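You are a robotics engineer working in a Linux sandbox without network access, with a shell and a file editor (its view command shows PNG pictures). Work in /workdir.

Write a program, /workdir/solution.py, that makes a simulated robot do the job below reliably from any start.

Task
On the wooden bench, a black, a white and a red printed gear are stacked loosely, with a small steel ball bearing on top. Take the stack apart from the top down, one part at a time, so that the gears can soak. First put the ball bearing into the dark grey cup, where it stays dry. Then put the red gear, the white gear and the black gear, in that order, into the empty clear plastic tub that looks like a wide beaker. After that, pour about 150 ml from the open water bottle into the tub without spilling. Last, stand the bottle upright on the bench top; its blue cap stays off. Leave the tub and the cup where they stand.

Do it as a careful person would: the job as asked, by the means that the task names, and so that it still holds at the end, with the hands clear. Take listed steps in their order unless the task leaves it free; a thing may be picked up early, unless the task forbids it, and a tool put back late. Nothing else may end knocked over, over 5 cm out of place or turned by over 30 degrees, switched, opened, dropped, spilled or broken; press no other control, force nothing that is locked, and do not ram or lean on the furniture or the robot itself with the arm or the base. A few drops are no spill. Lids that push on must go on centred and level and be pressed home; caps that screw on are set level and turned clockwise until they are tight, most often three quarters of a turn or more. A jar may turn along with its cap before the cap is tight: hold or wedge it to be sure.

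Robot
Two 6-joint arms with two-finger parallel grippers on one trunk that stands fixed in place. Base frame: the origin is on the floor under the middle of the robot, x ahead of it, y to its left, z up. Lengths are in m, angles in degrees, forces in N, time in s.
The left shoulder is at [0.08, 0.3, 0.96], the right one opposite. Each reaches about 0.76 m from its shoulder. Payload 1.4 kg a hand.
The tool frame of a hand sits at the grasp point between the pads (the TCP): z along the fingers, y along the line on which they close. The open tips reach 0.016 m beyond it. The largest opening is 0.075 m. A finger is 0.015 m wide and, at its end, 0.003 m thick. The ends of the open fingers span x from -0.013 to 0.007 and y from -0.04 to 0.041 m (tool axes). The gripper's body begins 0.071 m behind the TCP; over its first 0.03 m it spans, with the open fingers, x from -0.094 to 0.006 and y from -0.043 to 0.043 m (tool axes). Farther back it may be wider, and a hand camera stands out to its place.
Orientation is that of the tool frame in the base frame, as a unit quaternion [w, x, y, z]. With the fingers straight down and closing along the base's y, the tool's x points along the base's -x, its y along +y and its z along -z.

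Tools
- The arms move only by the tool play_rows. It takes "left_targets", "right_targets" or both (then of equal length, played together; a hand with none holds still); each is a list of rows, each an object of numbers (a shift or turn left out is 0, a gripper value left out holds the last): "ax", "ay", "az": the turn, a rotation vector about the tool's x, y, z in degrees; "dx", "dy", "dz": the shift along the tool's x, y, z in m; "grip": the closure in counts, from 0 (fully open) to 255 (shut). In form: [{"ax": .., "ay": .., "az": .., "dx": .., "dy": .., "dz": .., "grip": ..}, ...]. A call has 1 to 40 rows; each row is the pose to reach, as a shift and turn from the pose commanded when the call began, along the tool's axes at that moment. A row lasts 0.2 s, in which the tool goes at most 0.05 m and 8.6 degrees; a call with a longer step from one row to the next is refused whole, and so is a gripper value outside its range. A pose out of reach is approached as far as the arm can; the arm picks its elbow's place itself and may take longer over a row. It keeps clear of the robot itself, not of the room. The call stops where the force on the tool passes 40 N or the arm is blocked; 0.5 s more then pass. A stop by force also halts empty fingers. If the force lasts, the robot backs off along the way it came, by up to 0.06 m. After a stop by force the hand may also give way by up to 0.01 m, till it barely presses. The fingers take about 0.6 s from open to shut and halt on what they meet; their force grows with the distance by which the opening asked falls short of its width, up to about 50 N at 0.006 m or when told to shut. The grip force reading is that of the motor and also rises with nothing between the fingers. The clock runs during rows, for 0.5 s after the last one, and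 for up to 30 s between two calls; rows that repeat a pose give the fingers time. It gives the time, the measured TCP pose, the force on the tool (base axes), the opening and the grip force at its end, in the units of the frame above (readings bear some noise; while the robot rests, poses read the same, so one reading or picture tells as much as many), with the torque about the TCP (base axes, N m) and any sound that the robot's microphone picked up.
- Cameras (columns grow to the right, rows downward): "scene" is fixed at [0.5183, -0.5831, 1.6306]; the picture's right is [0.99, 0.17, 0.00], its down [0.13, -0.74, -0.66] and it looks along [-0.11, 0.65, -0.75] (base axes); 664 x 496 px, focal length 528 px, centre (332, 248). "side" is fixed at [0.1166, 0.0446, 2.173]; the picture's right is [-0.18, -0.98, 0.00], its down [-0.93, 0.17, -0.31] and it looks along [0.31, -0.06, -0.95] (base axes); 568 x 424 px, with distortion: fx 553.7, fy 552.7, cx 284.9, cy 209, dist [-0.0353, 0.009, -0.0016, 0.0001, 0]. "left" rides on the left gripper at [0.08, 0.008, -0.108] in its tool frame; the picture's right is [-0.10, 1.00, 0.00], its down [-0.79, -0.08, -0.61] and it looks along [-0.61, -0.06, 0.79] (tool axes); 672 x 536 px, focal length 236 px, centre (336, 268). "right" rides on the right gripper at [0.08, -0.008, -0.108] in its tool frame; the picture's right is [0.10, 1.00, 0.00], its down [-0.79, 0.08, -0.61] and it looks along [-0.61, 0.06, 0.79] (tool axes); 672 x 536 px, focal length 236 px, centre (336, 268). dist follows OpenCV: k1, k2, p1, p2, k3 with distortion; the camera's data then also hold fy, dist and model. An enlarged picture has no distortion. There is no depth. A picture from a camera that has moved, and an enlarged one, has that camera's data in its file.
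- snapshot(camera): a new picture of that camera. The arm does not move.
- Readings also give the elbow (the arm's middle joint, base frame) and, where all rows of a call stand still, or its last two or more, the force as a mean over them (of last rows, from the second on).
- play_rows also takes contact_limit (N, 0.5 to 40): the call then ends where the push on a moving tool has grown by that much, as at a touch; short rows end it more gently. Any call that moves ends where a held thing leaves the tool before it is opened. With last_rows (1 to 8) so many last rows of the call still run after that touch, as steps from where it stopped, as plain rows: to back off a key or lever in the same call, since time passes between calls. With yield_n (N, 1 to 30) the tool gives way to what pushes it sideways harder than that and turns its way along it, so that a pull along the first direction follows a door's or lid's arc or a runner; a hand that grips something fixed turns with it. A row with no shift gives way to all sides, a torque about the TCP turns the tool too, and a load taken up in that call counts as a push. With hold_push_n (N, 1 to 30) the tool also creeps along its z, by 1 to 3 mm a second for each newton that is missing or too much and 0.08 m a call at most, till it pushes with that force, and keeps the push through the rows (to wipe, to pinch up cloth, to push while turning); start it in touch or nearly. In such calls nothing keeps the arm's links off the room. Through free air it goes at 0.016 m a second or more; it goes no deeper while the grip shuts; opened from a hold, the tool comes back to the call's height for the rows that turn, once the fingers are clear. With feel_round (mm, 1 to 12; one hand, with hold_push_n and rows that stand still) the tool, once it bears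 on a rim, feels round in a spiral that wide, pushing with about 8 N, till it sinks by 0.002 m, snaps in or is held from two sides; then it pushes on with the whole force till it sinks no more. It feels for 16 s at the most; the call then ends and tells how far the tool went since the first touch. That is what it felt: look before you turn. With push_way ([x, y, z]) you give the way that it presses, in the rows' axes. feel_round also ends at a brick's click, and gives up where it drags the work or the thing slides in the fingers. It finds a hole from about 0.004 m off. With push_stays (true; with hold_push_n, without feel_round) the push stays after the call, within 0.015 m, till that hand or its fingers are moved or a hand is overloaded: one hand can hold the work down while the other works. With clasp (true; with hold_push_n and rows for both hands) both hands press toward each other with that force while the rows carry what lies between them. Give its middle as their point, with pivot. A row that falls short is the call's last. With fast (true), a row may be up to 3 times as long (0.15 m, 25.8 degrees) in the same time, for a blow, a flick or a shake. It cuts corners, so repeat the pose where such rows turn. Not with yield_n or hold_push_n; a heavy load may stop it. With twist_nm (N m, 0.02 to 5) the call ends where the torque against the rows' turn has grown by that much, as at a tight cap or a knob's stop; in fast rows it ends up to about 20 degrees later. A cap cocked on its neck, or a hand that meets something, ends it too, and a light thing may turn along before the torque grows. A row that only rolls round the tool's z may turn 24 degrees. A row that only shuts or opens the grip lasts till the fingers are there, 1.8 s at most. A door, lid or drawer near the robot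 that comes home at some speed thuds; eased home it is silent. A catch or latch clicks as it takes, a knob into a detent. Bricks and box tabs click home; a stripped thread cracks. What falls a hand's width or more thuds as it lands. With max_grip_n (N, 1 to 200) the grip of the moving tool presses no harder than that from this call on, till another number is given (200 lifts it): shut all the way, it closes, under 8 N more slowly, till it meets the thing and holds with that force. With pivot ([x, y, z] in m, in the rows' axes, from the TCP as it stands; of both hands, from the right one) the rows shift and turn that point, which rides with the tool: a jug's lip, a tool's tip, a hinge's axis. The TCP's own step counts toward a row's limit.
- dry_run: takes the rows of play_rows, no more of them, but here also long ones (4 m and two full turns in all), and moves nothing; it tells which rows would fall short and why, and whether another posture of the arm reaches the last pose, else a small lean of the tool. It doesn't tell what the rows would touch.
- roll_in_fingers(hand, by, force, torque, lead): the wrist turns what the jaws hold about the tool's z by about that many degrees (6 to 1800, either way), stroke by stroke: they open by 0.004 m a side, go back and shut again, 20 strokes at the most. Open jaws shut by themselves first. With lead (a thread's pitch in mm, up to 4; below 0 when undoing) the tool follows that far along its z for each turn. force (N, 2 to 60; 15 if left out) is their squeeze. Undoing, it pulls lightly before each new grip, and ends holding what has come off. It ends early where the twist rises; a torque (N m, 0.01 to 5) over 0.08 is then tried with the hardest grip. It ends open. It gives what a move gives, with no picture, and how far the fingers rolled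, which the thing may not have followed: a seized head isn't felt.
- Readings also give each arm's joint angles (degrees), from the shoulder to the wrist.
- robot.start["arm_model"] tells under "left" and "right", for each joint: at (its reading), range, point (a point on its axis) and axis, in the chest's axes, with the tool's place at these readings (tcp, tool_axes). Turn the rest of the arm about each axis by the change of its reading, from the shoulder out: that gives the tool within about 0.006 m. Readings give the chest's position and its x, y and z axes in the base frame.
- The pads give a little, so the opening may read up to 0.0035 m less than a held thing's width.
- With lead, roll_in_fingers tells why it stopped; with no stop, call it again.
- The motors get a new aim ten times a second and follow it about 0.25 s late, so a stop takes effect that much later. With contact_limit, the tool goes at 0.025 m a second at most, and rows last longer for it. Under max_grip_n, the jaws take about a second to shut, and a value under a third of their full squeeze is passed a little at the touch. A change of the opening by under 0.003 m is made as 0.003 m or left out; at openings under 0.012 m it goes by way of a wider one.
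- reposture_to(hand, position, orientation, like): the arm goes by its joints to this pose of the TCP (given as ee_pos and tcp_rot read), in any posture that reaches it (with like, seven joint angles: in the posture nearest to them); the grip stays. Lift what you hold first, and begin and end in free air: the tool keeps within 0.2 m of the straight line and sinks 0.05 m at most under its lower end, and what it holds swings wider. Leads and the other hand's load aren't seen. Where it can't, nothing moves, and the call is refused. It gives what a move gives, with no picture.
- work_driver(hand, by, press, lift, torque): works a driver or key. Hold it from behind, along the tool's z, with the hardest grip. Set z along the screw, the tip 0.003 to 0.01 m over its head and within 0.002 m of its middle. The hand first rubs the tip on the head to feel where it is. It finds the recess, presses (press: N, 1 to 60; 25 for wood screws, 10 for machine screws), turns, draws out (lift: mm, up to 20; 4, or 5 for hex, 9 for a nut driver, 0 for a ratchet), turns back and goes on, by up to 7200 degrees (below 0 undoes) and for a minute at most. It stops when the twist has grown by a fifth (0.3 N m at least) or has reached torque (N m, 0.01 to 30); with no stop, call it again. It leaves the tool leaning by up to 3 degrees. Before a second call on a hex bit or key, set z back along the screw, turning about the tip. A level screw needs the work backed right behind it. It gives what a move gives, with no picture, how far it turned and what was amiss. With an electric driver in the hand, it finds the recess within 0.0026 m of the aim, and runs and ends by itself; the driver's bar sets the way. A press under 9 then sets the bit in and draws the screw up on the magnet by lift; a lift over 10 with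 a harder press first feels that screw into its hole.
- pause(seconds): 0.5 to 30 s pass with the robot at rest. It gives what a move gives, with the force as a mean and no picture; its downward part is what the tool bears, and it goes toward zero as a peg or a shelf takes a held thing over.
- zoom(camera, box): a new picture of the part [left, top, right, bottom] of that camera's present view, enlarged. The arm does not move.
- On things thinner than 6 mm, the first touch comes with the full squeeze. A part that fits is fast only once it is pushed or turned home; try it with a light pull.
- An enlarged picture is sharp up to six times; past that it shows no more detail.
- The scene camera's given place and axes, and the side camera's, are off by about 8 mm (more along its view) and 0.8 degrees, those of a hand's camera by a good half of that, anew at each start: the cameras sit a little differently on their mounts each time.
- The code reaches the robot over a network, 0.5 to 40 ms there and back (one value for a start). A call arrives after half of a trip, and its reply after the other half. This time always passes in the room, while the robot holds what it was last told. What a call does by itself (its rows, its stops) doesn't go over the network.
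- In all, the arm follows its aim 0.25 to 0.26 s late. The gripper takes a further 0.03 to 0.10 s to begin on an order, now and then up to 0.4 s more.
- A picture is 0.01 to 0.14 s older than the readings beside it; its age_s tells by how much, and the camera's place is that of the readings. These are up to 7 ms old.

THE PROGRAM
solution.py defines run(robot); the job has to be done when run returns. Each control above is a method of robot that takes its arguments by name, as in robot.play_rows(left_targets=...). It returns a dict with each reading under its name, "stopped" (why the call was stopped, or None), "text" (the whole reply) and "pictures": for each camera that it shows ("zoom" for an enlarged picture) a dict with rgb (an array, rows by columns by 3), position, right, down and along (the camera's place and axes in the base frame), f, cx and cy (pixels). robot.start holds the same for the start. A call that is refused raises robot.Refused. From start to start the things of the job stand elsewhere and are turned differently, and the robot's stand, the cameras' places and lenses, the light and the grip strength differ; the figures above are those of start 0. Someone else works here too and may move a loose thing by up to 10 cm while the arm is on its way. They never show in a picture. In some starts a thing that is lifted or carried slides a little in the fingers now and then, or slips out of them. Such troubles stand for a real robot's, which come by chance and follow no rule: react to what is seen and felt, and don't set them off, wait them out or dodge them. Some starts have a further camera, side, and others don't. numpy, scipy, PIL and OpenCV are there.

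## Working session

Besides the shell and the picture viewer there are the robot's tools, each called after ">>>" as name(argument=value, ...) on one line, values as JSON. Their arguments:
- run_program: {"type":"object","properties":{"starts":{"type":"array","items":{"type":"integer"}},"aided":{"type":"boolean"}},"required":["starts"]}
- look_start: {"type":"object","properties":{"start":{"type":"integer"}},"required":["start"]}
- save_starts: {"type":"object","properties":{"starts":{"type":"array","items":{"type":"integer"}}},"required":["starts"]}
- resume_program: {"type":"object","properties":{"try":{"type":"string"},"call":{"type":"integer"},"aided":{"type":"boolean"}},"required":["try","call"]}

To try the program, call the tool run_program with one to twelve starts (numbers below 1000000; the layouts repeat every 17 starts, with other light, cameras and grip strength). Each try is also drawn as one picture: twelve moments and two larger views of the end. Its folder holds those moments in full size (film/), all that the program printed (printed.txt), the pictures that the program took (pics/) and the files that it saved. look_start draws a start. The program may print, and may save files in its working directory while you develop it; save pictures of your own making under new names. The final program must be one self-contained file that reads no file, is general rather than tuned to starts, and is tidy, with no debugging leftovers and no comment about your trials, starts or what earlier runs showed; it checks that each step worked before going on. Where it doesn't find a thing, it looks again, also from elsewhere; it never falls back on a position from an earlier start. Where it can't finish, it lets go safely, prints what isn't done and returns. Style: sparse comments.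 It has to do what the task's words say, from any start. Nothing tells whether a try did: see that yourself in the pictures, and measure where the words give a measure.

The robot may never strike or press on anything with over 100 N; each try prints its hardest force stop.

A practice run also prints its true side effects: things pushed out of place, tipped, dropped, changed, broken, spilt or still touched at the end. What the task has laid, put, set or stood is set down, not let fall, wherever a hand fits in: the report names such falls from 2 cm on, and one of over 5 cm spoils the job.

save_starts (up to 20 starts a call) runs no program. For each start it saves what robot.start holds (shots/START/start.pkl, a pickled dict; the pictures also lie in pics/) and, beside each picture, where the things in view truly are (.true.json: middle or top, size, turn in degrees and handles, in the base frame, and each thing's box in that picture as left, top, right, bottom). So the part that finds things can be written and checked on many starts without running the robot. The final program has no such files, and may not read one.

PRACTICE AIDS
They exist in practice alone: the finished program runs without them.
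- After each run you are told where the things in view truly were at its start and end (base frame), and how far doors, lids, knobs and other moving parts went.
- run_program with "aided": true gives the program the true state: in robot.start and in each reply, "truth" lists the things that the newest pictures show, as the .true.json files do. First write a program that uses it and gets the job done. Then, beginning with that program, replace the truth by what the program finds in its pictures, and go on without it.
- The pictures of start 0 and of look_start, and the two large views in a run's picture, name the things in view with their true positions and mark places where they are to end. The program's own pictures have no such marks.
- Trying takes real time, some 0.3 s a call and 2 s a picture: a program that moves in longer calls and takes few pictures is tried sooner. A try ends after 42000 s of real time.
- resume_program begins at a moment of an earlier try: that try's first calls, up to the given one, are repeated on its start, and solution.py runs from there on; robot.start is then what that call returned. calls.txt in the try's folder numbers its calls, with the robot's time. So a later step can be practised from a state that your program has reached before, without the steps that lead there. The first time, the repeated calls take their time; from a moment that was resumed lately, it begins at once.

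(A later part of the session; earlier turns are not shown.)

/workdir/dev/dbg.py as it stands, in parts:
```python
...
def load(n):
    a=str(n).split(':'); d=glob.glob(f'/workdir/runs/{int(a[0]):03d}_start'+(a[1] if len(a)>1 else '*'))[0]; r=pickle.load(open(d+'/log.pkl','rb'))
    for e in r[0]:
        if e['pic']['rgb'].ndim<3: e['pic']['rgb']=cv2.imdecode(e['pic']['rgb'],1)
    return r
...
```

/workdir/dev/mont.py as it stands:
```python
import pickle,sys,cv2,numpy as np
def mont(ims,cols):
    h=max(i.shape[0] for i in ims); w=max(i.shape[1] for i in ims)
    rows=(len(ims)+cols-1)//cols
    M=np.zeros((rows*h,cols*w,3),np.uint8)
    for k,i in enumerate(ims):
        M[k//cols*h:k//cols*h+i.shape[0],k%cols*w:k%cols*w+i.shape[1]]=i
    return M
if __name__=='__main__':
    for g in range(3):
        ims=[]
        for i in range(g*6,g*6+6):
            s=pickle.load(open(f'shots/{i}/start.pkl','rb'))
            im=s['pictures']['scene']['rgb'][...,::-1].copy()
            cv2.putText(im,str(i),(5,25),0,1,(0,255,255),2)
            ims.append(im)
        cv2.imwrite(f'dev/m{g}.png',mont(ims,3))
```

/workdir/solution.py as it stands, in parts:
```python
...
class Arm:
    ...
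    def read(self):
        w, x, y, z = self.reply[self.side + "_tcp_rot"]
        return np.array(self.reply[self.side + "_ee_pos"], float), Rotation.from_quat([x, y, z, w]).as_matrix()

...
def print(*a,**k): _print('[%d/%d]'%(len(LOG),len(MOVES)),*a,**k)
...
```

```bash
cd /workdir/dev; cat j2.py po.py
```

```text
class Bench:
    """Knows where the things stand, as the scene camera sees them; each arm adds its own offset."""

    def __init__(self, robot):
        self.robot, self.scene = robot, Scene(robot)
        self.arms = [Arm(robot, "left"), Arm(robot, "right")]
        self.at, self.fits, self.done, self.pile = {}, {}, {}, {}
        self.back = self.surprise = None

    def other(self, arm):
        return self.arms[arm is self.arms[0]]

    # -- free space

    def posts(self, arm, skip=()):
        """The bench, the low and the tall clutter at its back, and the job's things."""
        back = self.back or 0.6
        posts = [(0.6, 0, 5, BENCH), (back + 5, 0, 5, BENCH + 0.045), (back + 5.13, 0, 5, BENCH + 0.35)]
        posts += [(x, y, r, z + h) for name, (x, y, z) in self.at.items() if name not in skip for r, h in SIZES[name]]
        return posts + np.insert(arm.offset, 2, 0)

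    def room(self, arm, q, skip=(), opening=None, within=(), loaded=True):
        """Free space round the arm at many postures. The fingers may come close to the things within."""
        other, balls = self.other(arm), arm.balls(q) if loaded else arm_balls(arm.side, q)
        fingers = place(*tool_pose(arm.side, q), finger_points(opening or arm.width()))
        return np.min([gap_to_posts(*balls, self.posts(arm, skip)),
                       gap_to_balls(*balls, *other.balls(other.posture())) - 0.06,
                       gap_to_posts(fingers, 0, self.posts(arm, (*skip, *within))[1 if within else 0:])], 0)

    def rate_poses(self, arm, p, R, **options):
        """Scores choices of a row of poses by their free space and by the joints' reserve."""
        q, margin = arm.joints(p, R)
        room, margin = self.room(arm, q, loaded=False, **options).min(-1), margin.min(-1)
        return np.minimum(room, 0.02) + 5 * np.minimum(room - 0.008, 0) + 0.001 * np.minimum(margin, 10) - (margin < 0)

    def travel(self, arm, p, R, pace=1.0):
        q = np.clip(arm.joints(p, R)[0], LOW - 3, HIGH + 3)
        path = route(arm.side, arm.posture(), q, lambda q: self.room(arm, q), 0.025)
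        if not path or norm(tool_pose(arm.side, q)[0] - p) > 0.02:
            raise Trouble(f"no way for the {arm.side} arm")
        arm.follow(np.concatenate([line(a, b, 1.0) for a, b in zip(path, path[1:])]), pace)

    def park(self, arm):
        if arm.way_out:
            (opening, p, R), arm.way_out = arm.way_out, None
            if arm.width() < opening - 0.003:
                arm.grip(opening)
            arm.slide(p, R, 0.5)
        s = 1 if arm.side == "left" else -1
        p, arm.lean = np.array([0.28, 0.4 * s, 1.0]), np.eye(3)
        if norm(arm.pose()[0] - p) > 0.03:
            self.travel(arm, p, facing(10 * s, 20))

    def watch(self, arm, point, elevation, bearing, rate=None):
        """Brings a hand's camera to a free place from which it looks at a point, best along this bearing."""
        aside, lowered, flatter, distance = choices(np.arange(-70, 71, 10), [0, 6], [0, 4, 8, 12], [0.34, 0.38, 0.42, 0.46])
        R, point = facing(bearing + aside, 82 - elevation + flatter - lowered), point + arm.offset
        eye = point - distance[:, None] * (turn(2, bearing + aside) @ turn(1, elevation - flatter))[..., 0]
        p = eye - R @ arm.eye
        score = self.rate_poses(arm, p[:, None], R[:, None]) - 0.001 * (lowered + flatter) - 0.0003 * np.abs(aside)
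        sight = np.linspace(eye, point, 12, axis=1)[:, :-2]
        score += np.minimum(gap_to_posts(sight, 0, self.posts(arm, ("tub",))[1:]), 0.05) - 0.03 * distance
        i = np.argmax(score + (rate(p, R) if rate else 0))
        self.travel(arm, p[i], R[i], 0.7 if arm.home else 1.0)

    # -- finding

    def spot(self, camera, name, guess, reach):
        """Fits a thing near a guess and on its level. Gives the fit's score and the foot."""
        shape, guess = SHAPES[name], guess + camera.offset
        view = camera.look(guess + shape.middle * UP, 1.3 * shape.size + reach)
        lean = 1.0 if camera is self.scene else 3.0
        fit, foot = on_level(view, shape, guess, reach, 0.012 * lean, lean)
        return (fit if self.plausible(name, foot - camera.offset, view) else 0.0), foot - camera.offset

    def plausible(self, name, foot, view):
        if foot[0] > (self.back or 0.72) + 0.05:
            return False
        if name not in PARTS:
            return True
        if "cup" in self.at and norm(np.cross(self.at["cup"] + 0.06 * UP - view.eye, unit(foot - view.eye))) < 0.025:
            return False
        return all(norm((foot - self.at[n])[:2]) > SIZES[n][0][0] for n in self.at if n not in PARTS)

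    def hunt(self, camera, name):
        """The likeliest places of a thing in all that a camera sees."""
        middle = self.at.get(name, np.array([0.55, 0, BENCH])) * [1, 1, 0] + BENCH * UP + camera.offset
        if name == "bearing":
            views = (camera.look(middle + [x, y, 0], 0.11) for x, y in zip(*choices((0, -0.15, 0.15), (0, 0.17, -0.17))))
        else:
            views = [camera.look(middle, 10)]
        z = middle[2] + (0 if name == "bearing" else LEVEL.get(name, 0))
        for view in views:
            feet = [foot - camera.offset for foot in search(view, SHAPES[name], z, 8)]
            yield from [foot for foot in feet if self.plausible(name, foot, view)][:1 if name == "bearing" else 3]

    def cameras(self, arms, point):
        """The scene camera, then the hands' cameras from where they are and from above the point."""
        yield self.scene
        for arm in arms:
            if arm.home:
                yield arm
            for elevation, aside in ((55, 0), (40, 35)):
                self.watch(arm, point, elevation, bearing_of(point - shoulder(arm.side)) + aside)
                yield arm
            if not arm.home:
                self.park(arm)

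    def find(self, name, guesses=(), arms=None):
        """Finds a thing where it is expected, else anywhere in view, else from elsewhere."""
        guesses = [self.at[name], *guesses] if name in self.at else list(guesses)
        point = guesses[0] if guesses else np.array([0.53, 0.15 if name == "cup" else -0.12, BENCH])
        least, best = LEAST_FIT[name], (0.0, None)
        for camera in self.cameras(arms or self.arms[::1 if point[1] > 0 else -1], point):
            good = max(least, 0.7 * self.fits.get(name, 0.4))
            for places, reach in ((guesses, 0.02), (self.hunt(camera, name), 0.008)):
                for guess in places:
                    best = max(best, self.spot(camera, name, guess, reach), key=lambda found: found[0])
                    if best[0] > max(good, 0.3):
                        break
                if best[0] > good:
                    break
            if best[0] > least:
                self.fits[name], self.at[name] = best
                return
        raise Trouble(f"the {name} can't be found")

    def survey(self):
        """Finds all that is still needed or may be in the way."""
        for name in ("cup", "tub", "bottle"):
            self.find(name)
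        gears = [name for name in ("red", "white", "black") if name not in self.done]
        if gears:
            self.find(gears[0])
            top = self.at[gears[0]] * [1, 1, 0] + BENCH * UP
            self.back = self.back or top[0] + 0.13
            for name in gears[1:]:
                beneath = top + LEVEL.get(name, 0) * UP
                if name not in self.at or norm(self.at[name] - beneath) < 0.005:
                    self.at[name] = beneath
                else:
                    self.at[name] = max((self.spot(self.scene, name, guess, 0.01) for guess in (self.at[name], beneath)),
                                        key=lambda found: found[0])[1]
            if "bearing" not in self.done:
                self.find("bearing", [self.at["red"] + 0.02 * UP])
        for arm in self.arms:
            self.park(arm)
        if self.surprise:
            (arm, name, foot), self.surprise = self.surprise, None
            if name in self.at and norm(foot - self.at[name]) < 0.06:
                arm.offset = foot - self.at[name]

    def sight(self, arm, name, reach, **options):
        """Measures a thing with a hand's camera. A small surprise is the arm's offset, a large one a move."""
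        foot = arm.measure(SHAPES[name], self.at[name] + arm.offset, reach, **options)
        if foot is None:
            raise Lost(f"the {arm.side} camera doesn't see the {name}")
        if norm(foot - self.at[name] - arm.offset) > (0.025 if arm.offset[:2].any() else 0.045):
            self.at[name], self.surprise = foot - arm.offset, (arm, name, foot)
            raise Moved(f"the {name} isn't where it was expected")
        arm.offset, self.surprise = foot - self.at[name], None
        return foot


# ---------------------------------------------------------------- pouring

LEVELS = np.arange(0.004, 0.0601, 0.0005)


class Pour:
    """Tips the bottle over the tub while the other hand's camera watches."""

    def __init__(self, arm, watcher, tub, gap, way, spin, hold):
        self.arm, self.watcher, self.tub, self.gap = arm, watcher, tub, gap
        self.way, self.spin, self.hold = way, spin, hold
        self.tip, self.seen = 0.0, None

    def poses(self, tips):
        return pour_path(self.tub, self.gap, self.way, self.spin, self.hold, tips)

    def rate_views(self, p, R):
        """Scores poses of the watching hand by their distance from the pouring arm and by their sight of the neck."""
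        poses = self.poses([0, 30, 60, 90])
        balls, radii = self.arm.balls(self.arm.joints(*poses)[0])
        mine = arm_balls(self.watcher.side, self.watcher.joints(p, R)[0])
        room = gap_to_balls(*mine, balls.reshape(-1, 3), np.tile(radii, 4))
        tcp, tool = poses[0][2], poses[1][2]
        neck = tcp + tool @ self.hold[1].T @ (NECK - self.hold[0])
        sight = neck + np.linspace(0.02, 0.08, 4)[:, None] * unit(p + R @ self.watcher.eye - neck)[:, None]
        clear = gap_to_balls(sight, np.zeros(4), place(tcp, tool, PALM[:, :3]), PALM[:, 3])
        return 3 * np.minimum(room, 0.085) + np.minimum(clear, 0.016)

    def tip_to(self, tip, pace, gain=1.0):
        p, R = self.poses(np.linspace(self.tip, tip, int(abs(tip - self.tip) / 2) + 2)[1:])
        self.tip = tip
        self.arm.follow(self.arm.joints(p, R)[0], pace, gain)

    def aim(self):
        """Tips the bottle part way and corrects its pose till its neck is seen where it belongs over the tub."""
        for tip, reach, trust in ((42, 0.05, 0.8), (53, 0.02, 0.6), (66, 0.012, 0.0)):
            self.tip_to(tip, 0.5)
            p, tool = self.arm.pose()
            R = tool @ self.hold[1].T
            neck = self.seen + p + R @ (NECK - self.hold[0]) - self.tub
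            view = self.watcher.look(neck - 0.02 * R[:, 2], 0.05 + reach)
            found, axes, fit = locate(view, SHAPES["neck" if trust else "collar"], neck, R, reach=reach, depth=0.008, lean=1 + 5 * trust)
            print('aim', tip, 'neck %.2f' % fit, ((found - neck) * 1000).round(1), np.degrees(np.cross(R[:, 2], axes[:, 2])), TRUE[NAMES['bottle']].get('tilt') if TRUE else '')
            if fit > 0.14:
                ray, sure = unit(found - view.eye), np.interp(fit, [0.15, 0.3], [0.2, 0.5])
                found = view.eye + ray * (sure * norm(found - view.eye) + (1 - sure) * norm(neck - view.eye))
                R = rotation(trust * np.degrees(np.cross(R[:, 2], axes[:, 2]))) @ R
                self.hold = self.hold[0], R.T @ tool
                self.tub = p + R @ (NECK - self.hold[0]) - (found - self.seen)
        self.tip_to(72, 0.5)

    def look(self):
        """The colour of the tub's far wall at each level, and the brightness of its inside."""
        view = self.watcher.look(self.seen + 0.045 * UP, 0.085)
        R = turn(2, bearing_of(view.eye - self.seen))
        wall = np.array([ring(np.interp(z, [0.003, 0.075], INSIDE["tub"]), z, 100, 260, 90)[0] for z in LEVELS])
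        inside = np.array([ring(r, z, n=60)[0] for r, z in zip(*choices((0.01, 0.02, 0.03), (0.01, 0.025, 0.04, 0.05)))])
        return (view.sample(view.layer("warm", 1.2), place(self.seen, R, wall)),
                view.sample(view.layer("light", 1.2), place(self.seen, R, inside)))

    def level(self, wall, dry):
        rise = (wall[6:] - wall[:-6]) / 0.15
        rise = np.minimum(rise, rise - (dry[6:] - dry[:-6]) / 0.15)
        strength = np.nan_to_num(rise / (1 + np.abs(rise))).mean(1)
        return LEVELS[3:-3][np.argmax(strength)], strength.max()

    def fill(self):
        self.tip_to(74, 0.5, 0.25)
        dry, last = self.look()
        onset = None
        while self.tip < (100 if onset is None else min(onset + 8.3, 100)):
            self.tip_to(self.tip + (1.2 if onset is None else 0.6), 1.0, 0.25)
            wall, inside = self.look()
            stir, last = np.mean(np.abs(inside - last) > 0.25), inside
            if onset is None and stir > 0.02:
                onset = self.tip
            STATE.setdefault('fill', []).append((len(LOG) - 1, self.tip, stir, *self.level(wall, dry)))
        top = self.tip
        STATE['pour'] = dict(seen=self.seen, gap=self.gap, way=self.way, onset=onset)
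        for k in range(2):
            self.tip_to(self.tip - 10, 1.3, 0.25)
            self.look()
            self.arm.robot.pause(seconds=1.5)
            level = self.level(self.look()[0], dry)
            print('onset', onset, 'end', np.array(STATE['fill'][-1]) * [1, 1, 100, 1000, 100], 'rest', level)
            if k or level[0] > 0.042:
                break
            self.tip_to(top - 3, 0.5, 0.25)
            while self.tip < top + 1.1:
                self.tip_to(self.tip + 0.6, 1.0, 0.25)
                wall, inside = self.look()
                stir, last = np.mean(np.abs(inside - last) > 0.25), inside
                STATE['fill'].append((len(LOG) - 1, self.tip, stir, *self.level(wall, dry)))
```

```bash
cd /workdir/dev; cat j3.py
```

```text
# ---------------------------------------------------------------- the job

ASIDE, TILT = choices(np.arange(-80, 81, 5), np.arange(20, 56, 2.5))
AHEAD = {"cup": (-0.001, 0.006, 0.011, 0.014), "tub": (0.013, 0.013, 0.013, 0.013)}
BEST_TILT = {"cup": 25, "tub": 38}


def slant_cost(part, dip):
    """The price of letting go with the part's far edge dipped by so many degrees."""
    if part == "bearing":
        return 0.0002 * np.abs(dip)
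    return 0.0004 * np.abs(dip) + 0.003 * np.abs(dip - np.clip(dip, 0, 11 if part == "white" else 0))


class Job(Bench):

    def rest(self, vessel):
        """How high a vessel is filled with parts."""
        return 0.004 + sum(SIZES[name][0][1] for name, into in self.done.items() if into == vessel)

    def release_spots(self, part, vessel, R, middle):
        """The TCP's places from the vessel's foot for letting go of a part whose middle is held so, and the part's falls.

        The fingers get deepest with the part at the far wall, which also steadies the pile.
        """
        (radius, height), rest = SIZES[part][0], self.rest(vessel)
        wall = np.interp(rest, [0.003, 0.075], INSIDE[vessel]) - radius
        ahead = np.interp(norm(R[:, :2, 2]), [0.34, 0.5, 0.64, 0.77], AHEAD[vessel])[:, None] * unit(R[..., 2] * [1, 1, 0])
        goal = self.pile.get(vessel, ahead)
        if vessel in self.pile and norm(goal) > wall - 0.007:
            goal = unit(goal) * wall
        spots = goal + (rest + height / 2) * UP - (R @ middle[..., None])[..., 0]
        fall = deepest(vessel, place(spots * [1, 1, 0], R, finger_points(2 * radius + 0.003))) - spots[:, 2]
        return spots + np.maximum(fall - 0.005, -0.008)[:, None] * UP, fall

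    def rate_releases(self, arm, part, vessel, R, middle):
        spots, fall = self.release_spots(part, vessel, R, middle)
        stops = self.at[vessel] + arm.offset + np.stack([spots, spots * [1, 1, 0] + 0.135 * UP], 1)
        R = R[:, None] @ turn(1, [0, -9])
        score = self.rate_poses(arm, stops, R, opening=2 * SIZES[part][0][0] + 0.004, within=(vessel,), skip=(part,))
        return score - np.maximum(fall, -0.007) - 5 * np.maximum(fall - 0.04, 0)

    def plan_release(self, arm, part, vessel, middle, gripped):
        """The tool axes, as they will be read, that keep the part as flat as it lay when the axes read gripped."""
        tilt = np.degrees(np.arccos(-gripped[2, 2]))
        straight = bearing_of(self.at[vessel] - shoulder(arm.side))
        tilts = np.where(np.abs(TILT - tilt) <= 1.25, tilt, TILT)
        R = turn(2, straight + ASIDE - bearing_of(gripped[:, 2])) @ gripped @ turn(1, tilt - tilts)
        score = self.rate_releases(arm, part, vessel, arm.lean @ R, middle) - slant_cost(part, tilt - tilts)
        i = np.argmax(score - 0.00004 * np.abs(ASIDE))
        if score[i] < -0.5:
            raise Trouble(f"the {arm.side} hand doesn't reach the {vessel}")
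        return R[i]

    def plan_grasp(self, arm, part, vessel):
        """The tool axes for a grasp after which the part can be laid flat into the vessel."""
        R = facing(bearing_of(self.at[vessel] - shoulder(arm.side)) + ASIDE, TILT - 2.5)
        middle = ((SIZES[part][0][1] / 2 * UP - over(np.zeros(3), part, R, 0))[:, None] @ R)[:, 0]
        later = (self.rate_releases(arm, part, vessel, R, middle) - slant_cost(part, TILT[:, None] - TILT)).max(1)
        foot = self.at[part] + arm.offset
        pile = [name for name in PARTS if name in self.at and norm((self.at[name] - self.at[part])[:2]) < 0.03]
        R = facing(bearing_of(foot - shoulder(arm.side)) + ASIDE, TILT)
        stops = np.stack([over(foot, part, R, up) for up in (0, 0.035, 0.065)], 1)
        score = later + self.rate_poses(arm, stops, R[:, None], opening=GAPE[part], within=pile)
        i = np.argmax(score - 0.0003 * np.abs(TILT - BEST_TILT[vessel]) - 0.00004 * np.abs(ASIDE))
        return score[i], arm, R[i]

    def close_on(self, arm, name, force, balls):
        """Grips a thing that is covered by these balls."""
        p, R = arm.pose()
        arm.grip(0, max_grip_n=force)
        self.check_hold(arm, name)
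        arm.home, arm.load = (name, p, R), np.c_[(balls[:, :3] - p) @ R, balls[:, 3]]

    def check_hold(self, arm, name):
        if not -0.008 < arm.width() - 2 * SIZES[name][0][0] < 0.002:
            raise Slipped(f"the fingers don't hold the {name}")

    def take(self, arm, part, R):
        """Grips a part and lifts it. Gives its middle in the tool's axes, and these axes as they were read."""
        radius, height = SIZES[part][0]
        arm.grip(GAPE[part])
        self.travel(arm, over(self.at[part] + arm.offset, part, R, 0.065), R)
        for up, reach in ((0.035, 0.05), (0.014, 0.012), (0, 0.008), (0, 0.006)):
            try:
                if up > 0 or part != "bearing" or R[2, 2] < -0.85:
                    foot = self.sight(arm, part, reach, depth=max(0.012, 0.7 * reach), lean=3.0 if reach > 0.02 else 2.0,
                                      trust=(0.6, 0.6) if part == "bearing" else (0.5, 0))
            except Lost:
                if up > 0:
                    raise
            arm.way_out = GAPE[part], over(foot, part, R, 0.065), R
            arm.settle(over(foot, part, R, up), R, 0.001 if up < 0.02 else 0.003, tries=3)
        self.close_on(arm, part, 20, np.r_[foot + height / 2 * UP, radius + 0.003][None])
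        _, p, gripped = arm.home
        arm.slide(p + 0.025 * UP, gripped, 0.5)
        arm.slide(arm.way_out[1], gripped, 0.5)
        self.check_hold(arm, part)
        arm.way_out = None
        return (foot + height / 2 * UP - p) @ gripped, arm.lean.T @ gripped

    def see_held(self, arm, part, middle, gripped):
        """The held part's middle as the hand's camera sees it now."""
        (p, R), half = arm.pose(), SIZES[part][0][1] / 2
        view, axes = arm.look(p + R @ middle, 0.045), arm.read()[1] @ gripped.T
        foot, axes, fit = locate(view, SHAPES[part], p + R @ middle - half * axes[:, 2], axes, 0.006, 0.002, 2.0)
        return (foot + half * axes[:, 2] - p) @ R if fit > 0.3 else middle

    def see_pile(self, arm, vessel, foot):
        """Tells whether the topmost part in a vessel lies where it is thought to, and notes its place if not."""
        inside = [name for name in PARTS if self.done.get(name) == vessel]
        if not inside:
            return True
        guess = foot + (self.rest(vessel) - SIZES[inside[0]][0][1]) * UP
        view = arm.look(guess + 0.01 * UP, 0.055)
        fit, found = on_level(view, SHAPES[inside[0]], guess, 0.018, 0.004, 2.0)
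        if fit < 0.22:
            return True
        off, ahead = (found - foot - self.pile[vessel]) * [1, 1, 0], unit((found - view.eye) * [1, 1, 0])
        if abs(off @ ahead) < 0.001 + 0.004 * len(inside):
            off -= (off @ ahead) * ahead
        self.pile[vessel] = self.pile[vessel] + off
        return norm(off) < 0.008

    def stop_over(self, arm, part, vessel, axes, middle, foot, height):
        """The pose at this height over a vessel from which a part goes down clear of the rim."""
        R = arm.lean @ axes
        spot = self.release_spots(part, vessel, R[None], middle)[0][0]
        inward, leaned = np.interp(height - spot[2], [0.01, 0.025], [0.75, 0.5]), R @ turn(1, -np.arange(13))
        p = foot + (inward * (spot + R @ middle) - leaned @ middle) * [1, 1, 0] + height * UP
        i = np.argmax(np.minimum(arm.joints(p, leaned)[1], 8))
        return p[i], leaned[i]

    def come_over(self, arm, part, vessel, middle, gripped):
        """Carries a part to just above its vessel, which is sought anew if it isn't there."""
        for _ in range(5):
            axes = self.plan_release(arm, part, vessel, middle, gripped)
            self.travel(arm, *self.stop_over(arm, part, vessel, axes, middle, self.at[vessel] + arm.offset, 0.135), 0.7)
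            try:
                foot = self.sight(arm, vessel, 0.04, lean=3.0)
                arm.settle(*self.stop_over(arm, part, vessel, axes, middle, foot, 0.12), 0.0015, tries=3)
                foot = self.sight(arm, vessel, 0.012)
                if self.see_pile(arm, vessel, foot):
                    return foot, axes
            except Moved:
                continue
            except Lost:
                arm.offset = arm.offset * UP
                self.find(vessel, arms=[arm])
        raise Trouble(f"the {arm.side} hand doesn't get over the {vessel}")

    def put(self, arm, part, vessel, middle, gripped):
        foot, axes = self.come_over(arm, part, vessel, middle, gripped)
        middle, R = self.see_held(arm, part, middle, gripped), arm.lean @ axes
        spot = self.release_spots(part, vessel, R[None], middle)[0][0]
        arm.way_out = 2 * SIZES[part][0][0] + 0.002, *self.stop_over(arm, part, vessel, axes, middle, foot, 0.135)
        arm.settle(*self.stop_over(arm, part, vessel, axes, middle, foot, spot[2] + 0.026), 0.0015, tries=1)
        arm.settle(*self.stop_over(arm, part, vessel, axes, middle, foot, spot[2] + 0.011), 0.001, 0.3, tries=3)
        arm.slide(foot + spot, R, 0.15, gain=0)
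        self.check_hold(arm, part)
        self.done[part], self.pile[vessel] = vessel, (spot + R @ middle) * [1, 1, 0]
        self.foot, self.middle = foot, middle
        self.let_go(arm, 2 * SIZES[part][0][0])

    def let_go(self, arm, width):
        """Opens the fingers inside a vessel, higher up where its rim is in their way, and leaves them free of it."""
        for _ in range(6):
            reached = arm.grip(width + 0.005)
            if reached > width + 0.004:
                arm.grip(reached - 0.0032)
                return
            arm.grip(0, max_grip_n=200)
            p, R = arm.pose()
            arm.slide(p - 0.004 * R[:, 2], R, 0.3, gain=0)

    def move_part(self, part, vessel):
        self.survey()
        score, arm, R = max((self.plan_grasp(arm, part, vessel) for arm in self.arms), key=lambda plan: plan[0])
        if score < -0.5:
            raise Trouble(f"no arm can take the {part} to the {vessel}")
        held = self.take(arm, part, R)
        home = self.at.pop(part)
        try:
            self.put(arm, part, vessel, *held)
        except Trouble:
            self.at[part] = home
            raise
        arm.home, arm.load = None, arm.load[:0]
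        self.park(arm)

    def plan_bottle(self, arm):
        foot = self.at["bottle"] + arm.offset
        straight = bearing_of(foot - shoulder(arm.side))
        heading, tilt = choices(straight + np.arange(-70, 71, 5), [62, 65, 68, 71, 74])
        R = facing(heading, tilt)
        stops = np.stack([beside(foot, R, back) for back in (0.09, 0.045, 0)] + [beside(foot + 0.11 * UP, R, 0)], 1)
        score = self.rate_poses(arm, stops, R[:, None], opening=OPEN, skip=("bottle",))
        score -= 0.0005 * np.abs(tilt - 68) + 0.00005 * np.abs(heading - straight)
        i = np.argmax(score)
        R = facing(0, tilt[i])
        return score[i] + self.plan_pour(arm, (beside(0, R, 0), R))[0], arm, facing(heading[i], tilt[i])

    def take_bottle(self, arm, R):
        """Grips the bottle and lifts it. Gives the tool's pose in the bottle's axes."""
        arm.grip(OPEN)
        self.travel(arm, beside(self.at["bottle"] + arm.offset, R, 0.09) + 0.02 * UP, R)
        for back, reach, trust in ((0.07, 0.04, 0.7), (0.05, 0.012, 0.5), (0.03, 0.01, 0), (0, 0.008, 0)):
            foot = self.sight(arm, "bottle", reach, lean=3.0 if reach > 0.02 else 1.5, trust=(trust, trust), least=0.14)
            arm.way_out = OPEN, beside(foot, R, 0.09), R
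            arm.settle(beside(foot, R, back), R, 0.0015 if back < 0.06 else 0.004, tries=3)
        self.close_on(arm, "bottle", 30, BOTTLE_BALLS + np.r_[foot, 0])
        _, p, R = arm.home
        for up in (0.04, 0.04, 0.11):
            arm.slide(p + up * UP, R, 0.4)
            self.check_hold(arm, "bottle")
        arm.way_out = None
        axes = turn(2, -bearing_of(R[:, 2]))
        return axes @ (p - foot), axes @ R

    def set_down(self, arm):
        """Sets what the hand holds down where it came from, and lets go."""
        name, p, R = arm.home
        here = arm.pose()[0]
        top = max(here[2], p[2] + 0.11)
        for stop in (np.r_[here[:2], top], np.r_[p[:2], top])[2 * (norm((here - p)[:2]) < 0.02):]:
            arm.slide(stop, R if stop[0] == p[0] else None, 0.5)
        arm.look(p, 0.15)
        arm.settle(p + 0.015 * UP, R, 0.003, tries=2)
        if name == "bottle":
            arm.way_out = OPEN, p + beside(0, R, 0.09) - beside(0, R, 0), R
            for depth in (0.012, 0.02, 0.028):
                arm.slide(p - depth * UP, R, 0.3)
                if arm.pose()[0][2] > p[2] - depth + 0.006:
                    break
        else:
            arm.way_out = GAPE[name], p + 0.065 * UP, R
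            arm.settle(p, R, tries=2)
        arm.look(p, 0.15)
        arm.home, arm.load = None, arm.load[:0]

    def gap(self):
        """The bearing at which there is most room between the gears and the tub's wall."""
        return bearing_of(-self.pile["tub"])

    def plan_pour(self, arm, hold):
        """The bearing of the pour and the hand's turn about the bottle."""
        s = 1 if arm.side == "right" else -1
        way, spin = choices(s * np.arange(30, 151, 10), s * np.arange(-60, 21, 5))
        tub = self.at["tub"] + arm.offset
        p, R = pour_path(tub, self.gap(), way, spin, hold, [0, 20, 40, 55, 70, 80, 90, 100])
        bottle = place(p, R, (np.r_[BOTTLE_BALLS[:, :3], [1.1 * NECK]] - hold[0]) @ hold[1])
        room = gap_to_posts(bottle[..., :-1, :], BOTTLE_BALLS[:, 3], self.posts(arm, ("bottle", "tub"))).min(-1)
        margin = arm.joints(p, R)[1].min(-1)
        score = self.rate_poses(arm, p, R, opening=0.063, skip=("bottle", "tub")) + 3 * np.minimum(room - 0.02, 0)
        score += 0.001 * np.minimum(margin, 12) - (bottle[:, -2, -1, 2] - tub[2] - 0.1)
        score -= 0.0001 * np.abs(way - 90 * s) + 0.0002 * np.abs(spin)
        i = np.argmax(score)
        return score[i], way[i], spin[i]

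    def water(self):
        """Takes the bottle, pours what is still wanted and stands the bottle down again."""
        self.survey()
        score, arm, R = max(map(self.plan_bottle, self.arms), key=lambda plan: plan[0])
        if score < -0.5:
            raise Trouble("no arm can take the bottle")
        hold = self.take_bottle(arm, R)
        home, watcher = self.at.pop("bottle"), self.other(arm)
        try:
            pour = self.line_up(arm, watcher, hold)
            try:
                pour.aim()
                pour.fill()
                self.done["water"] = "tub"
            finally:
                pour.tip_to(0, 0.5)
        finally:
            self.at["bottle"] = home
        self.park(watcher)
        self.set_down(arm)
        self.park(arm)

    def line_up(self, arm, watcher, hold):
        """Carries the bottle to the tub and brings the other hand's camera to watch."""
        for _ in range(4):
            score, *plan = self.plan_pour(arm, hold)
            if score < -0.5:
                break
            pour = Pour(arm, watcher, self.at["tub"] + arm.offset, self.gap(), *plan, hold)
            arm.slide(*(pose[0] for pose in pour.poses([0])), 0.5)
            self.watch(watcher, self.at["tub"] + 0.04 * UP, 42, pour.way + 180, pour.rate_views)
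            pour.seen = watcher.measure(SHAPES["tub"], self.at["tub"] + watcher.offset, 0.045, 0.025, 3.5, (1, 1), 0.12)
            if pour.seen is not None:
                self.see_pile(watcher, "tub", pour.seen)
                pour.gap = self.gap()
                return pour
            self.park(watcher)
            self.find("tub", arms=[watcher])
            self.park(watcher)
        raise Trouble("the bottle can't be lined up with the tub")

    def prepare(self):
        for arm in self.arms:
            arm.slide(arm.pose()[0] + [-0.04, 0, 0.06], pace=0.5)
            self.park(arm)
            arm.find_fingers()

    def recover(self, slipped):
        for arm in sorted(self.arms, key=lambda arm: bool(arm.home)):
            if arm.home and not slipped:
                self.set_down(arm)
            arm.home, arm.load = None, arm.load[:0]
            self.park(arm)

    def attempt(self, step, *arguments):
        """Runs a step; after trouble the hands let go safely and it begins anew."""
        for _ in range(6):
            try:
                step(*arguments)
                return True
            except Trouble as trouble:
                print(trouble)
                self.recover(isinstance(trouble, Slipped))
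        return False


def run(robot):
    job = Job(robot)
    job.prepare()
    for part in PARTS[::-1]:
        if not job.attempt(job.move_part, part, "cup" if part == "bearing" else "tub"):
            return
    job.attempt(job.water)
    job.survey()
```

```bash
cd /workdir/dev; cat t36.py; cat t21.py; cat t18.py; cat lm.py; ls /workdir; ls /workdir/tries 2>/dev/null | tail -5
```

```text
import sys
exec(open('/workdir/solution.py').read().split('# ---- dev hook')[0].split('_let_go=')[0]); exec(open('/workdir/dev/dbg.py').read())
Z=np.arange(0.016,0.0581,0.0005)
def rise(view,seen):
    R=turn(2,bearing_of(view.eye-seen)); P=place(seen,R,np.array([ring(np.interp(z,[0.003,0.075],INSIDE['tub']),z,100,260,90)[0] for z in Z]))
    w,l=(view.sample(view.layer(n,1.2),P) for n in('warm','light'))
    return np.nan_to_num((w[6:]-w[:-6])*(l[6:]-l[:-6]<.55)/.15)
def level(r,b):
    r=np.minimum(r,r-b); s=(r/(1+np.abs(r))).mean(1); s=s-np.median(s); return Z[3:-3][s.argmax()],s.max()
for run in sys.argv[1:]:
    L,M,S=load(run); seen=S['pour']['seen']; on=S['pour']['onset']; F={f[0]:f for f in S['fill']}; idx=[i for i,e in enumerate(L) if e['tag'].startswith('fill')]
    Rs=[rise(View(L[i]['pic']),seen) for i in idx]; est=0; last=on; out=[]
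    for k,i in enumerate(idx):
        if i not in F and k>0: out.append('rest %.1f(%.0f)'%tuple(np.array(level(Rs[k],Rs[0]))*[1000,100])); continue
        if k==0 or F[i][1]<=on: continue
        est+=17*(F[i][1]-last); last=F[i][1]; l,s=level(Rs[k],Rs[k-2]); v=138+3600*(l-.036)
        if abs(v-est)<45: est+=np.clip(4*(s-.07),0,.6)*(v-est)
        if F[i][1]>on+3: out.append('%.1f:%.1f(%.0f)=%.0f'%(F[i][1]-on,l*1000,100*s,est))
    print(run,' '.join(out))
import sys
exec(open('/workdir/solution.py').read().split('# ---- dev hook')[0].split('_let_go=')[0]); exec(open('/workdir/dev/dbg.py').read())
exec(open('t8.py').read().split("if __name__")[0].split('\n',1)[1])
ims=[];raw=[]
for run in sys.argv[1:]:
    L=load(run)[0]; idx=[i for i,e in enumerate(L) if e['tag']=='find bottle' and e['cam']=='scene']
    for i in (idx[0],idx[-1]):
        n,g,f,A,s=L[i]['fits'][0]; ims.append(unwrap(View(L[i]['pic']),f,A,lambda z:.0315+0*z,120,240,.02,.13)); raw.append(L[i]['pic']['rgb'][:,190:190+ims[-1].shape[1],::-1])
cv2.imwrite('a.png',np.vstack([np.hstack(ims),np.hstack(raw)]))
import sys
exec(open('/workdir/solution.py').read().split('# ---- dev hook')[0]); exec(open('/workdir/dev/dbg.py').read())
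np.set_printoptions(precision=0,suppress=True,linewidth=200)
L=load(sys.argv[1])[0]
N={'red':'red printed gear','white':'white printed gear','black':'black printed gear','tub':'clear soak tub','bottle':'distilled water bottle'}
t0=None
for i,e in enumerate(L):
    if e['tag'].split()[0] in('fill','aim','line_up','set_down') or i==len(L)-1:
        T=e['T']; c=np.array(T[N['tub']]['centre']); t0=c if t0 is None else t0
        print(i,e['tag'][:4],'%.1f'%e['read']['clock'],'w%.0f'%(e.get('wall',0)-L[0].get('wall',0)),'tub',(c-t0)*1000,*[f"{n[0]}{(np.array(T[N[n]]['centre'])-np.r_[c[:2],.85])*1000}{T[N[n]].get('tilt','')}" for n in('red','white','black','bottle')])
# lm.py run[:start] -> list; lm.py run cols scale idx... -> a.png (fits drawn with +)
import sys
exec(open('/workdir/solution.py').read().split('# ---- dev hook')[0].split('Job.water=')[0]); exec(open('/workdir/dev/dbg.py').read())
np.set_printoptions(precision=0,suppress=True,linewidth=200)
L=load(sys.argv[1])[0]
if len(sys.argv) in(2,4):
    a,b=map(int,sys.argv[2:]) if len(sys.argv)==4 else (0,999); last=None
    for i,e in list(enumerate(L))[a:b]:
        k=e['cam'][0]+':'+e['tag']
        if k!=last: print('|',i,k,end=' ')
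        last=k; print(*['%.0f'%(100*f[4])+('(%.0f)'%(1000*norm(f[2]-f[1])) if norm(f[2]-f[1])>.006 else '') for f in e.get('fits',[])] or '-',end=' ')
    sys.exit()
cols,sc=int(sys.argv[2]),float(sys.argv[3]); ims=[]
for a in sys.argv[4:]:
    i=int(a.strip('+')); im=L[i]['pic']['rgb'][...,::-1].copy()
    if '+' in a:
        for n,g,f,A,s in L[i].get('fits',[]): draw(View(L[i]['pic']),SHAPES[n],f,A,im)
    if L[i]['cam']!='scene' and L[i]['pic']['down'][2]>0: im=im[::-1,::-1].copy()
    if sc!=1: im=cv2.resize(im,None,fx=sc,fy=sc,interpolation=cv2.INTER_AREA)
    cv2.putText(im,f"{i} {L[i]['cam']} {L[i]['tag']}",(3,14),0,0.5,(0,255,255),1); ims.append(im)
cv2.imwrite('/workdir/dev/a.png',mont(ims,cols))
__pycache__
dev
pics
runs
shots
solution.py
start0
```

```bash
cd /workdir/dev; cat dbg.py | head -40; python3 t36.py 026:72 026:86 026:98 026:101; python3 - <<'E'
exec(open('/workdir/solution.py').read().split('# ---- dev hook')[0]); exec(open('/workdir/dev/dbg.py').read())
for r in ('026:72','026:86','026:98','026:101'):
    L,M,S=load(r); print(r,S['pour']['onset'],' '.join('%.1f:%.0f'%(f[1],100*f[2]) for f in S['fill']))
    print([ (m[2]['clock']) for m in M if m[3].startswith('fill')][:30])
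E
```

```text
import sys,glob,pickle,time,json
sys.path.insert(0,'/workdir/dev')
from mont import mont
def load(n):
    a=str(n).split(':'); d=glob.glob(f'/workdir/runs/{int(a[0]):03d}_start'+(a[1] if len(a)>1 else '*'))[0]; r=pickle.load(open(d+'/log.pkl','rb'))
    for e in r[0]:
        if e['pic']['rgb'].ndim<3: e['pic']['rgb']=cv2.imdecode(e['pic']['rgb'],1)
    return r
def draw(view,shape,foot,axes,im=None,col=(0,255,0)):
    if im is None: im=view.rgb[...,::-1].copy()
    to=(view.eye-foot)@axes; eye=np.array([norm(to[:2]),0,to[2]]); R=axes@turn(2,bearing_of(to))
    for pts,*_ in shape.build(eye):
        for u,v in view.pixel(place(foot,R,pts)): cv2.circle(im,(int((u-.5)*16),int((v-.5)*16)),14,col,-1,cv2.LINE_AA,4)
    return im
def leanof(axes): return np.degrees([-axes[1,2],axes[0,2]])
def truefoot(e,n):
    t=e['T'][n]; return np.r_[t['centre'][:2],t['foot_top_z'][0]]
def dims(v,build,mid,foot,axes,p0,sp=.001,widths=(.002,.001,.0005,.00025),n=150):
    def sc(X,w): return np.array([Shape(lambda e:build(e,*r[5:]),mid,0,0).rate(v,(foot+mid*axes[:,2]+r[:3])[None],(axes@turn(0,r[3])@turn(1,r[4]))[None],w)[0] for r in X])
    y,s=climb(sc,np.r_[np.zeros(5),p0],[.001]*3+[.4,.4]+[sp]*len(p0),widths,n,7)
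    A=axes@turn(0,y[3])@turn(1,y[4]); return foot+mid*axes[:,2]+y[:3]-mid*A[:,2],A,y[5:],s
def side(v,foot,axes,r0,r1,z0,z1,s,step=.01):
    to=(v.eye-foot)@axes; R=axes@turn(2,bearing_of(to))
    r,z=np.meshgrid(np.arange(r0,r1,1/s),np.arange(z1,z0,-1/s))
    c=np.abs(r)/norm(to[:2]); P=np.stack([np.abs(r)*c,r*np.sqrt(1-c*c),z],-1)@R.T+foot
    uv=(v.pixel(P)-.5).astype(np.float32); im=cv2.remap(v.rgb[...,::-1],uv,None,cv2.INTER_CUBIC); ov=im.copy()
    for t in np.arange(-.2,.2,step):
        x=int(round((t-r0)*s));y=int(round((z1-t)*s)); cv2.line(ov,(x,0),(x,3000),(0,255,0));cv2.line(ov,(0,y),(3000,y),(0,255,0))
    im=cv2.addWeighted(im,.8,ov,.2,0)
    for t in np.arange(-.2,.2,step):
        x=int(round((t-r0)*s));y=int(round((z1-t)*s)); cv2.putText(im,'%d'%round(t*1000),(x+1,10),0,.35,(0,255,255)); cv2.putText(im,'%d'%round(t*1000),(1,y-1),0,.35,(0,255,255))
    return im
def show(ims,cols,f='/workdir/dev/a.png',sc=1):
    M=mont(ims,cols)
    if sc!=1: M=cv2.resize(M,None,fx=sc,fy=sc,interpolation=cv2.INTER_AREA)
    cv2.imwrite(f,M)
026:72 3.6:56.5(4)=61 4.2:18.0(13)=72 4.8:22.0(10)=83 5.4:22.5(14)=92 6.0:24.5(20)=99 6.6:27.0(25)=107 7.2:30.0(22)=117 7.8:33.0(18)=127 8.4:35.5(23)=137 rest 37.5(34) rest 40.0(33) 6.0:40.0(28)=96 6.6:41.0(14)=106 7.2:41.5(20)=138 7.8:42.0(29)=155 8.4:42.5(34)=163 9.0:43.5(38)=168 9.6:45.0(42)=174 rest 45.5(50) rest 45.5(50)
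026:86 3.6:18.5(12)=65 4.2:20.5(11)=76 4.8:23.0(8)=86 5.4:25.0(10)=97 6.0:28.5(8)=107 6.6:30.5(11)=118 7.2:33.0(18)=128 7.8:39.0(17)=142 8.4:39.0(19)=151 rest 40.0(25) rest 40.0(26) 6.0:44.0(37)=110 6.6:44.5(40)=120 7.2:42.0(35)=148 7.8:41.5(20)=158 8.4:44.5(14)=168 9.0:46.0(33)=176 9.6:48.0(46)=183 rest 49.5(58) rest 49.5(58)
026:98 3.6:53.0(6)=61 4.2:18.5(7)=71 4.8:55.5(5)=82 5.4:25.0(6)=92 6.0:28.5(14)=104 6.6:31.0(15)=116 7.2:34.5(18)=129 7.8:37.5(25)=142 8.4:39.5(22)=151 rest 36.5(28) rest 43.5(49)
026:101 3.6:38.0(4)=61 4.2:36.5(7)=71 4.8:20.0(9)=82 5.4:21.0(12)=90 6.0:23.5(14)=98 6.6:24.5(13)=105 7.2:30.0(16)=116 7.8:33.0(17)=127 8.4:35.5(24)=136 rest 38.5(45) rest 38.0(43) 6.0:41.5(42)=96 6.6:41.5(45)=106 7.2:42.0(21)=140 7.8:42.0(25)=156 8.4:43.0(30)=164 9.0:44.0(50)=170 9.6:45.5(60)=175 rest 46.0(66) rest 46.0(68)
026:72 80.00000000000001 75.2:0 76.4:0 77.6:1 78.8:0 80.0:4 80.6:2 81.2:16 81.8:2 82.4:2 83.0:2 83.6:2 84.2:1 84.8:4 85.4:1 86.0:1 86.6:2 87.2:3 87.8:2 88.4:5 86.0:8 86.6:3 87.2:11 87.8:5 88.4:4 89.0:4 89.6:1
[326.0, 326.8, 327.5, 328.3, 329.1, 329.9, 330.6, 331.4, 332.2, 333.0, 333.8, 334.5, 335.3, 336.2, 337.0, 337.8, 338.5, 339.3, 340.1, 341.0, 342.0, 344.0, 345.2, 346.0, 346.7, 347.5, 348.3, 349.1, 349.9, 350.6]
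026:86 90.80000000000004 75.2:1 76.4:1 77.6:0 78.8:2 80.0:0 81.2:1 82.4:0 83.6:0 84.8:0 86.0:0 87.2:0 88.4:2 89.6:1 90.8:2 91.4:37 92.0:4 92.6:2 93.2:2 93.8:3 94.4:1 95.0:1 95.6:1 96.2:2 96.8:3 97.4:4 98.0:2 98.6:2 99.2:2 96.8:16 97.4:5 98.0:7 98.6:3 99.2:5 99.8:7 100.4:5
[331.2, 332.0, 332.8, 333.6, 334.4, 335.2, 335.9, 336.7, 337.5, 338.3, 339.1, 339.9, 340.7, 341.4, 342.2, 343.0, 343.8, 344.6, 345.4, 346.2, 347.0, 347.8, 348.6, 349.4, 350.2, 350.9, 351.8, 352.6, 353.4, 354.4]
026:98 87.20000000000003 75.2:0 76.4:1 77.6:0 78.8:0 80.0:0 81.2:0 82.4:1 83.6:0 84.8:0 86.0:1 87.2:8 87.8:39 88.4:30 89.0:61 89.6:4 90.2:9 90.8:7 91.4:7 92.0:10 92.6:8 93.2:8 93.8:12 94.4:12 95.0:14 95.6:10
[313.5, 314.2, 315.0, 315.8, 316.5, 317.3, 318.0, 318.8, 319.5, 320.3, 321.0, 321.8, 322.5, 323.3, 324.0, 324.8, 325.5, 326.2, 327.0, 327.7, 328.5, 329.2, 330.0, 330.7, 331.4, 332.2, 333.1, 335.2]
026:101 84.80000000000003 75.2:0 76.4:0 77.6:0 78.8:0 80.0:0 81.2:0 82.4:0 83.6:0 84.8:12 85.4:17 86.0:56 86.6:31 87.2:3 87.8:6 88.4:5 89.0:3 89.6:7 90.2:4 90.8:4 91.4:8 92.0:15 92.6:9 93.2:7 90.8:18 91.4:1 92.0:1 92.6:23 93.2:10 93.8:11 94.4:7
[304.3, 305.0, 305.8, 306.6, 307.3, 308.1, 308.8, 309.6, 310.4, 311.1, 311.9, 312.6, 313.5, 314.2, 315.0, 315.8, 316.5, 317.3, 318.0, 318.8, 319.6, 320.3, 321.1, 321.8, 322.8, 324.9, 326.0, 326.7, 327.5, 328.2]
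```

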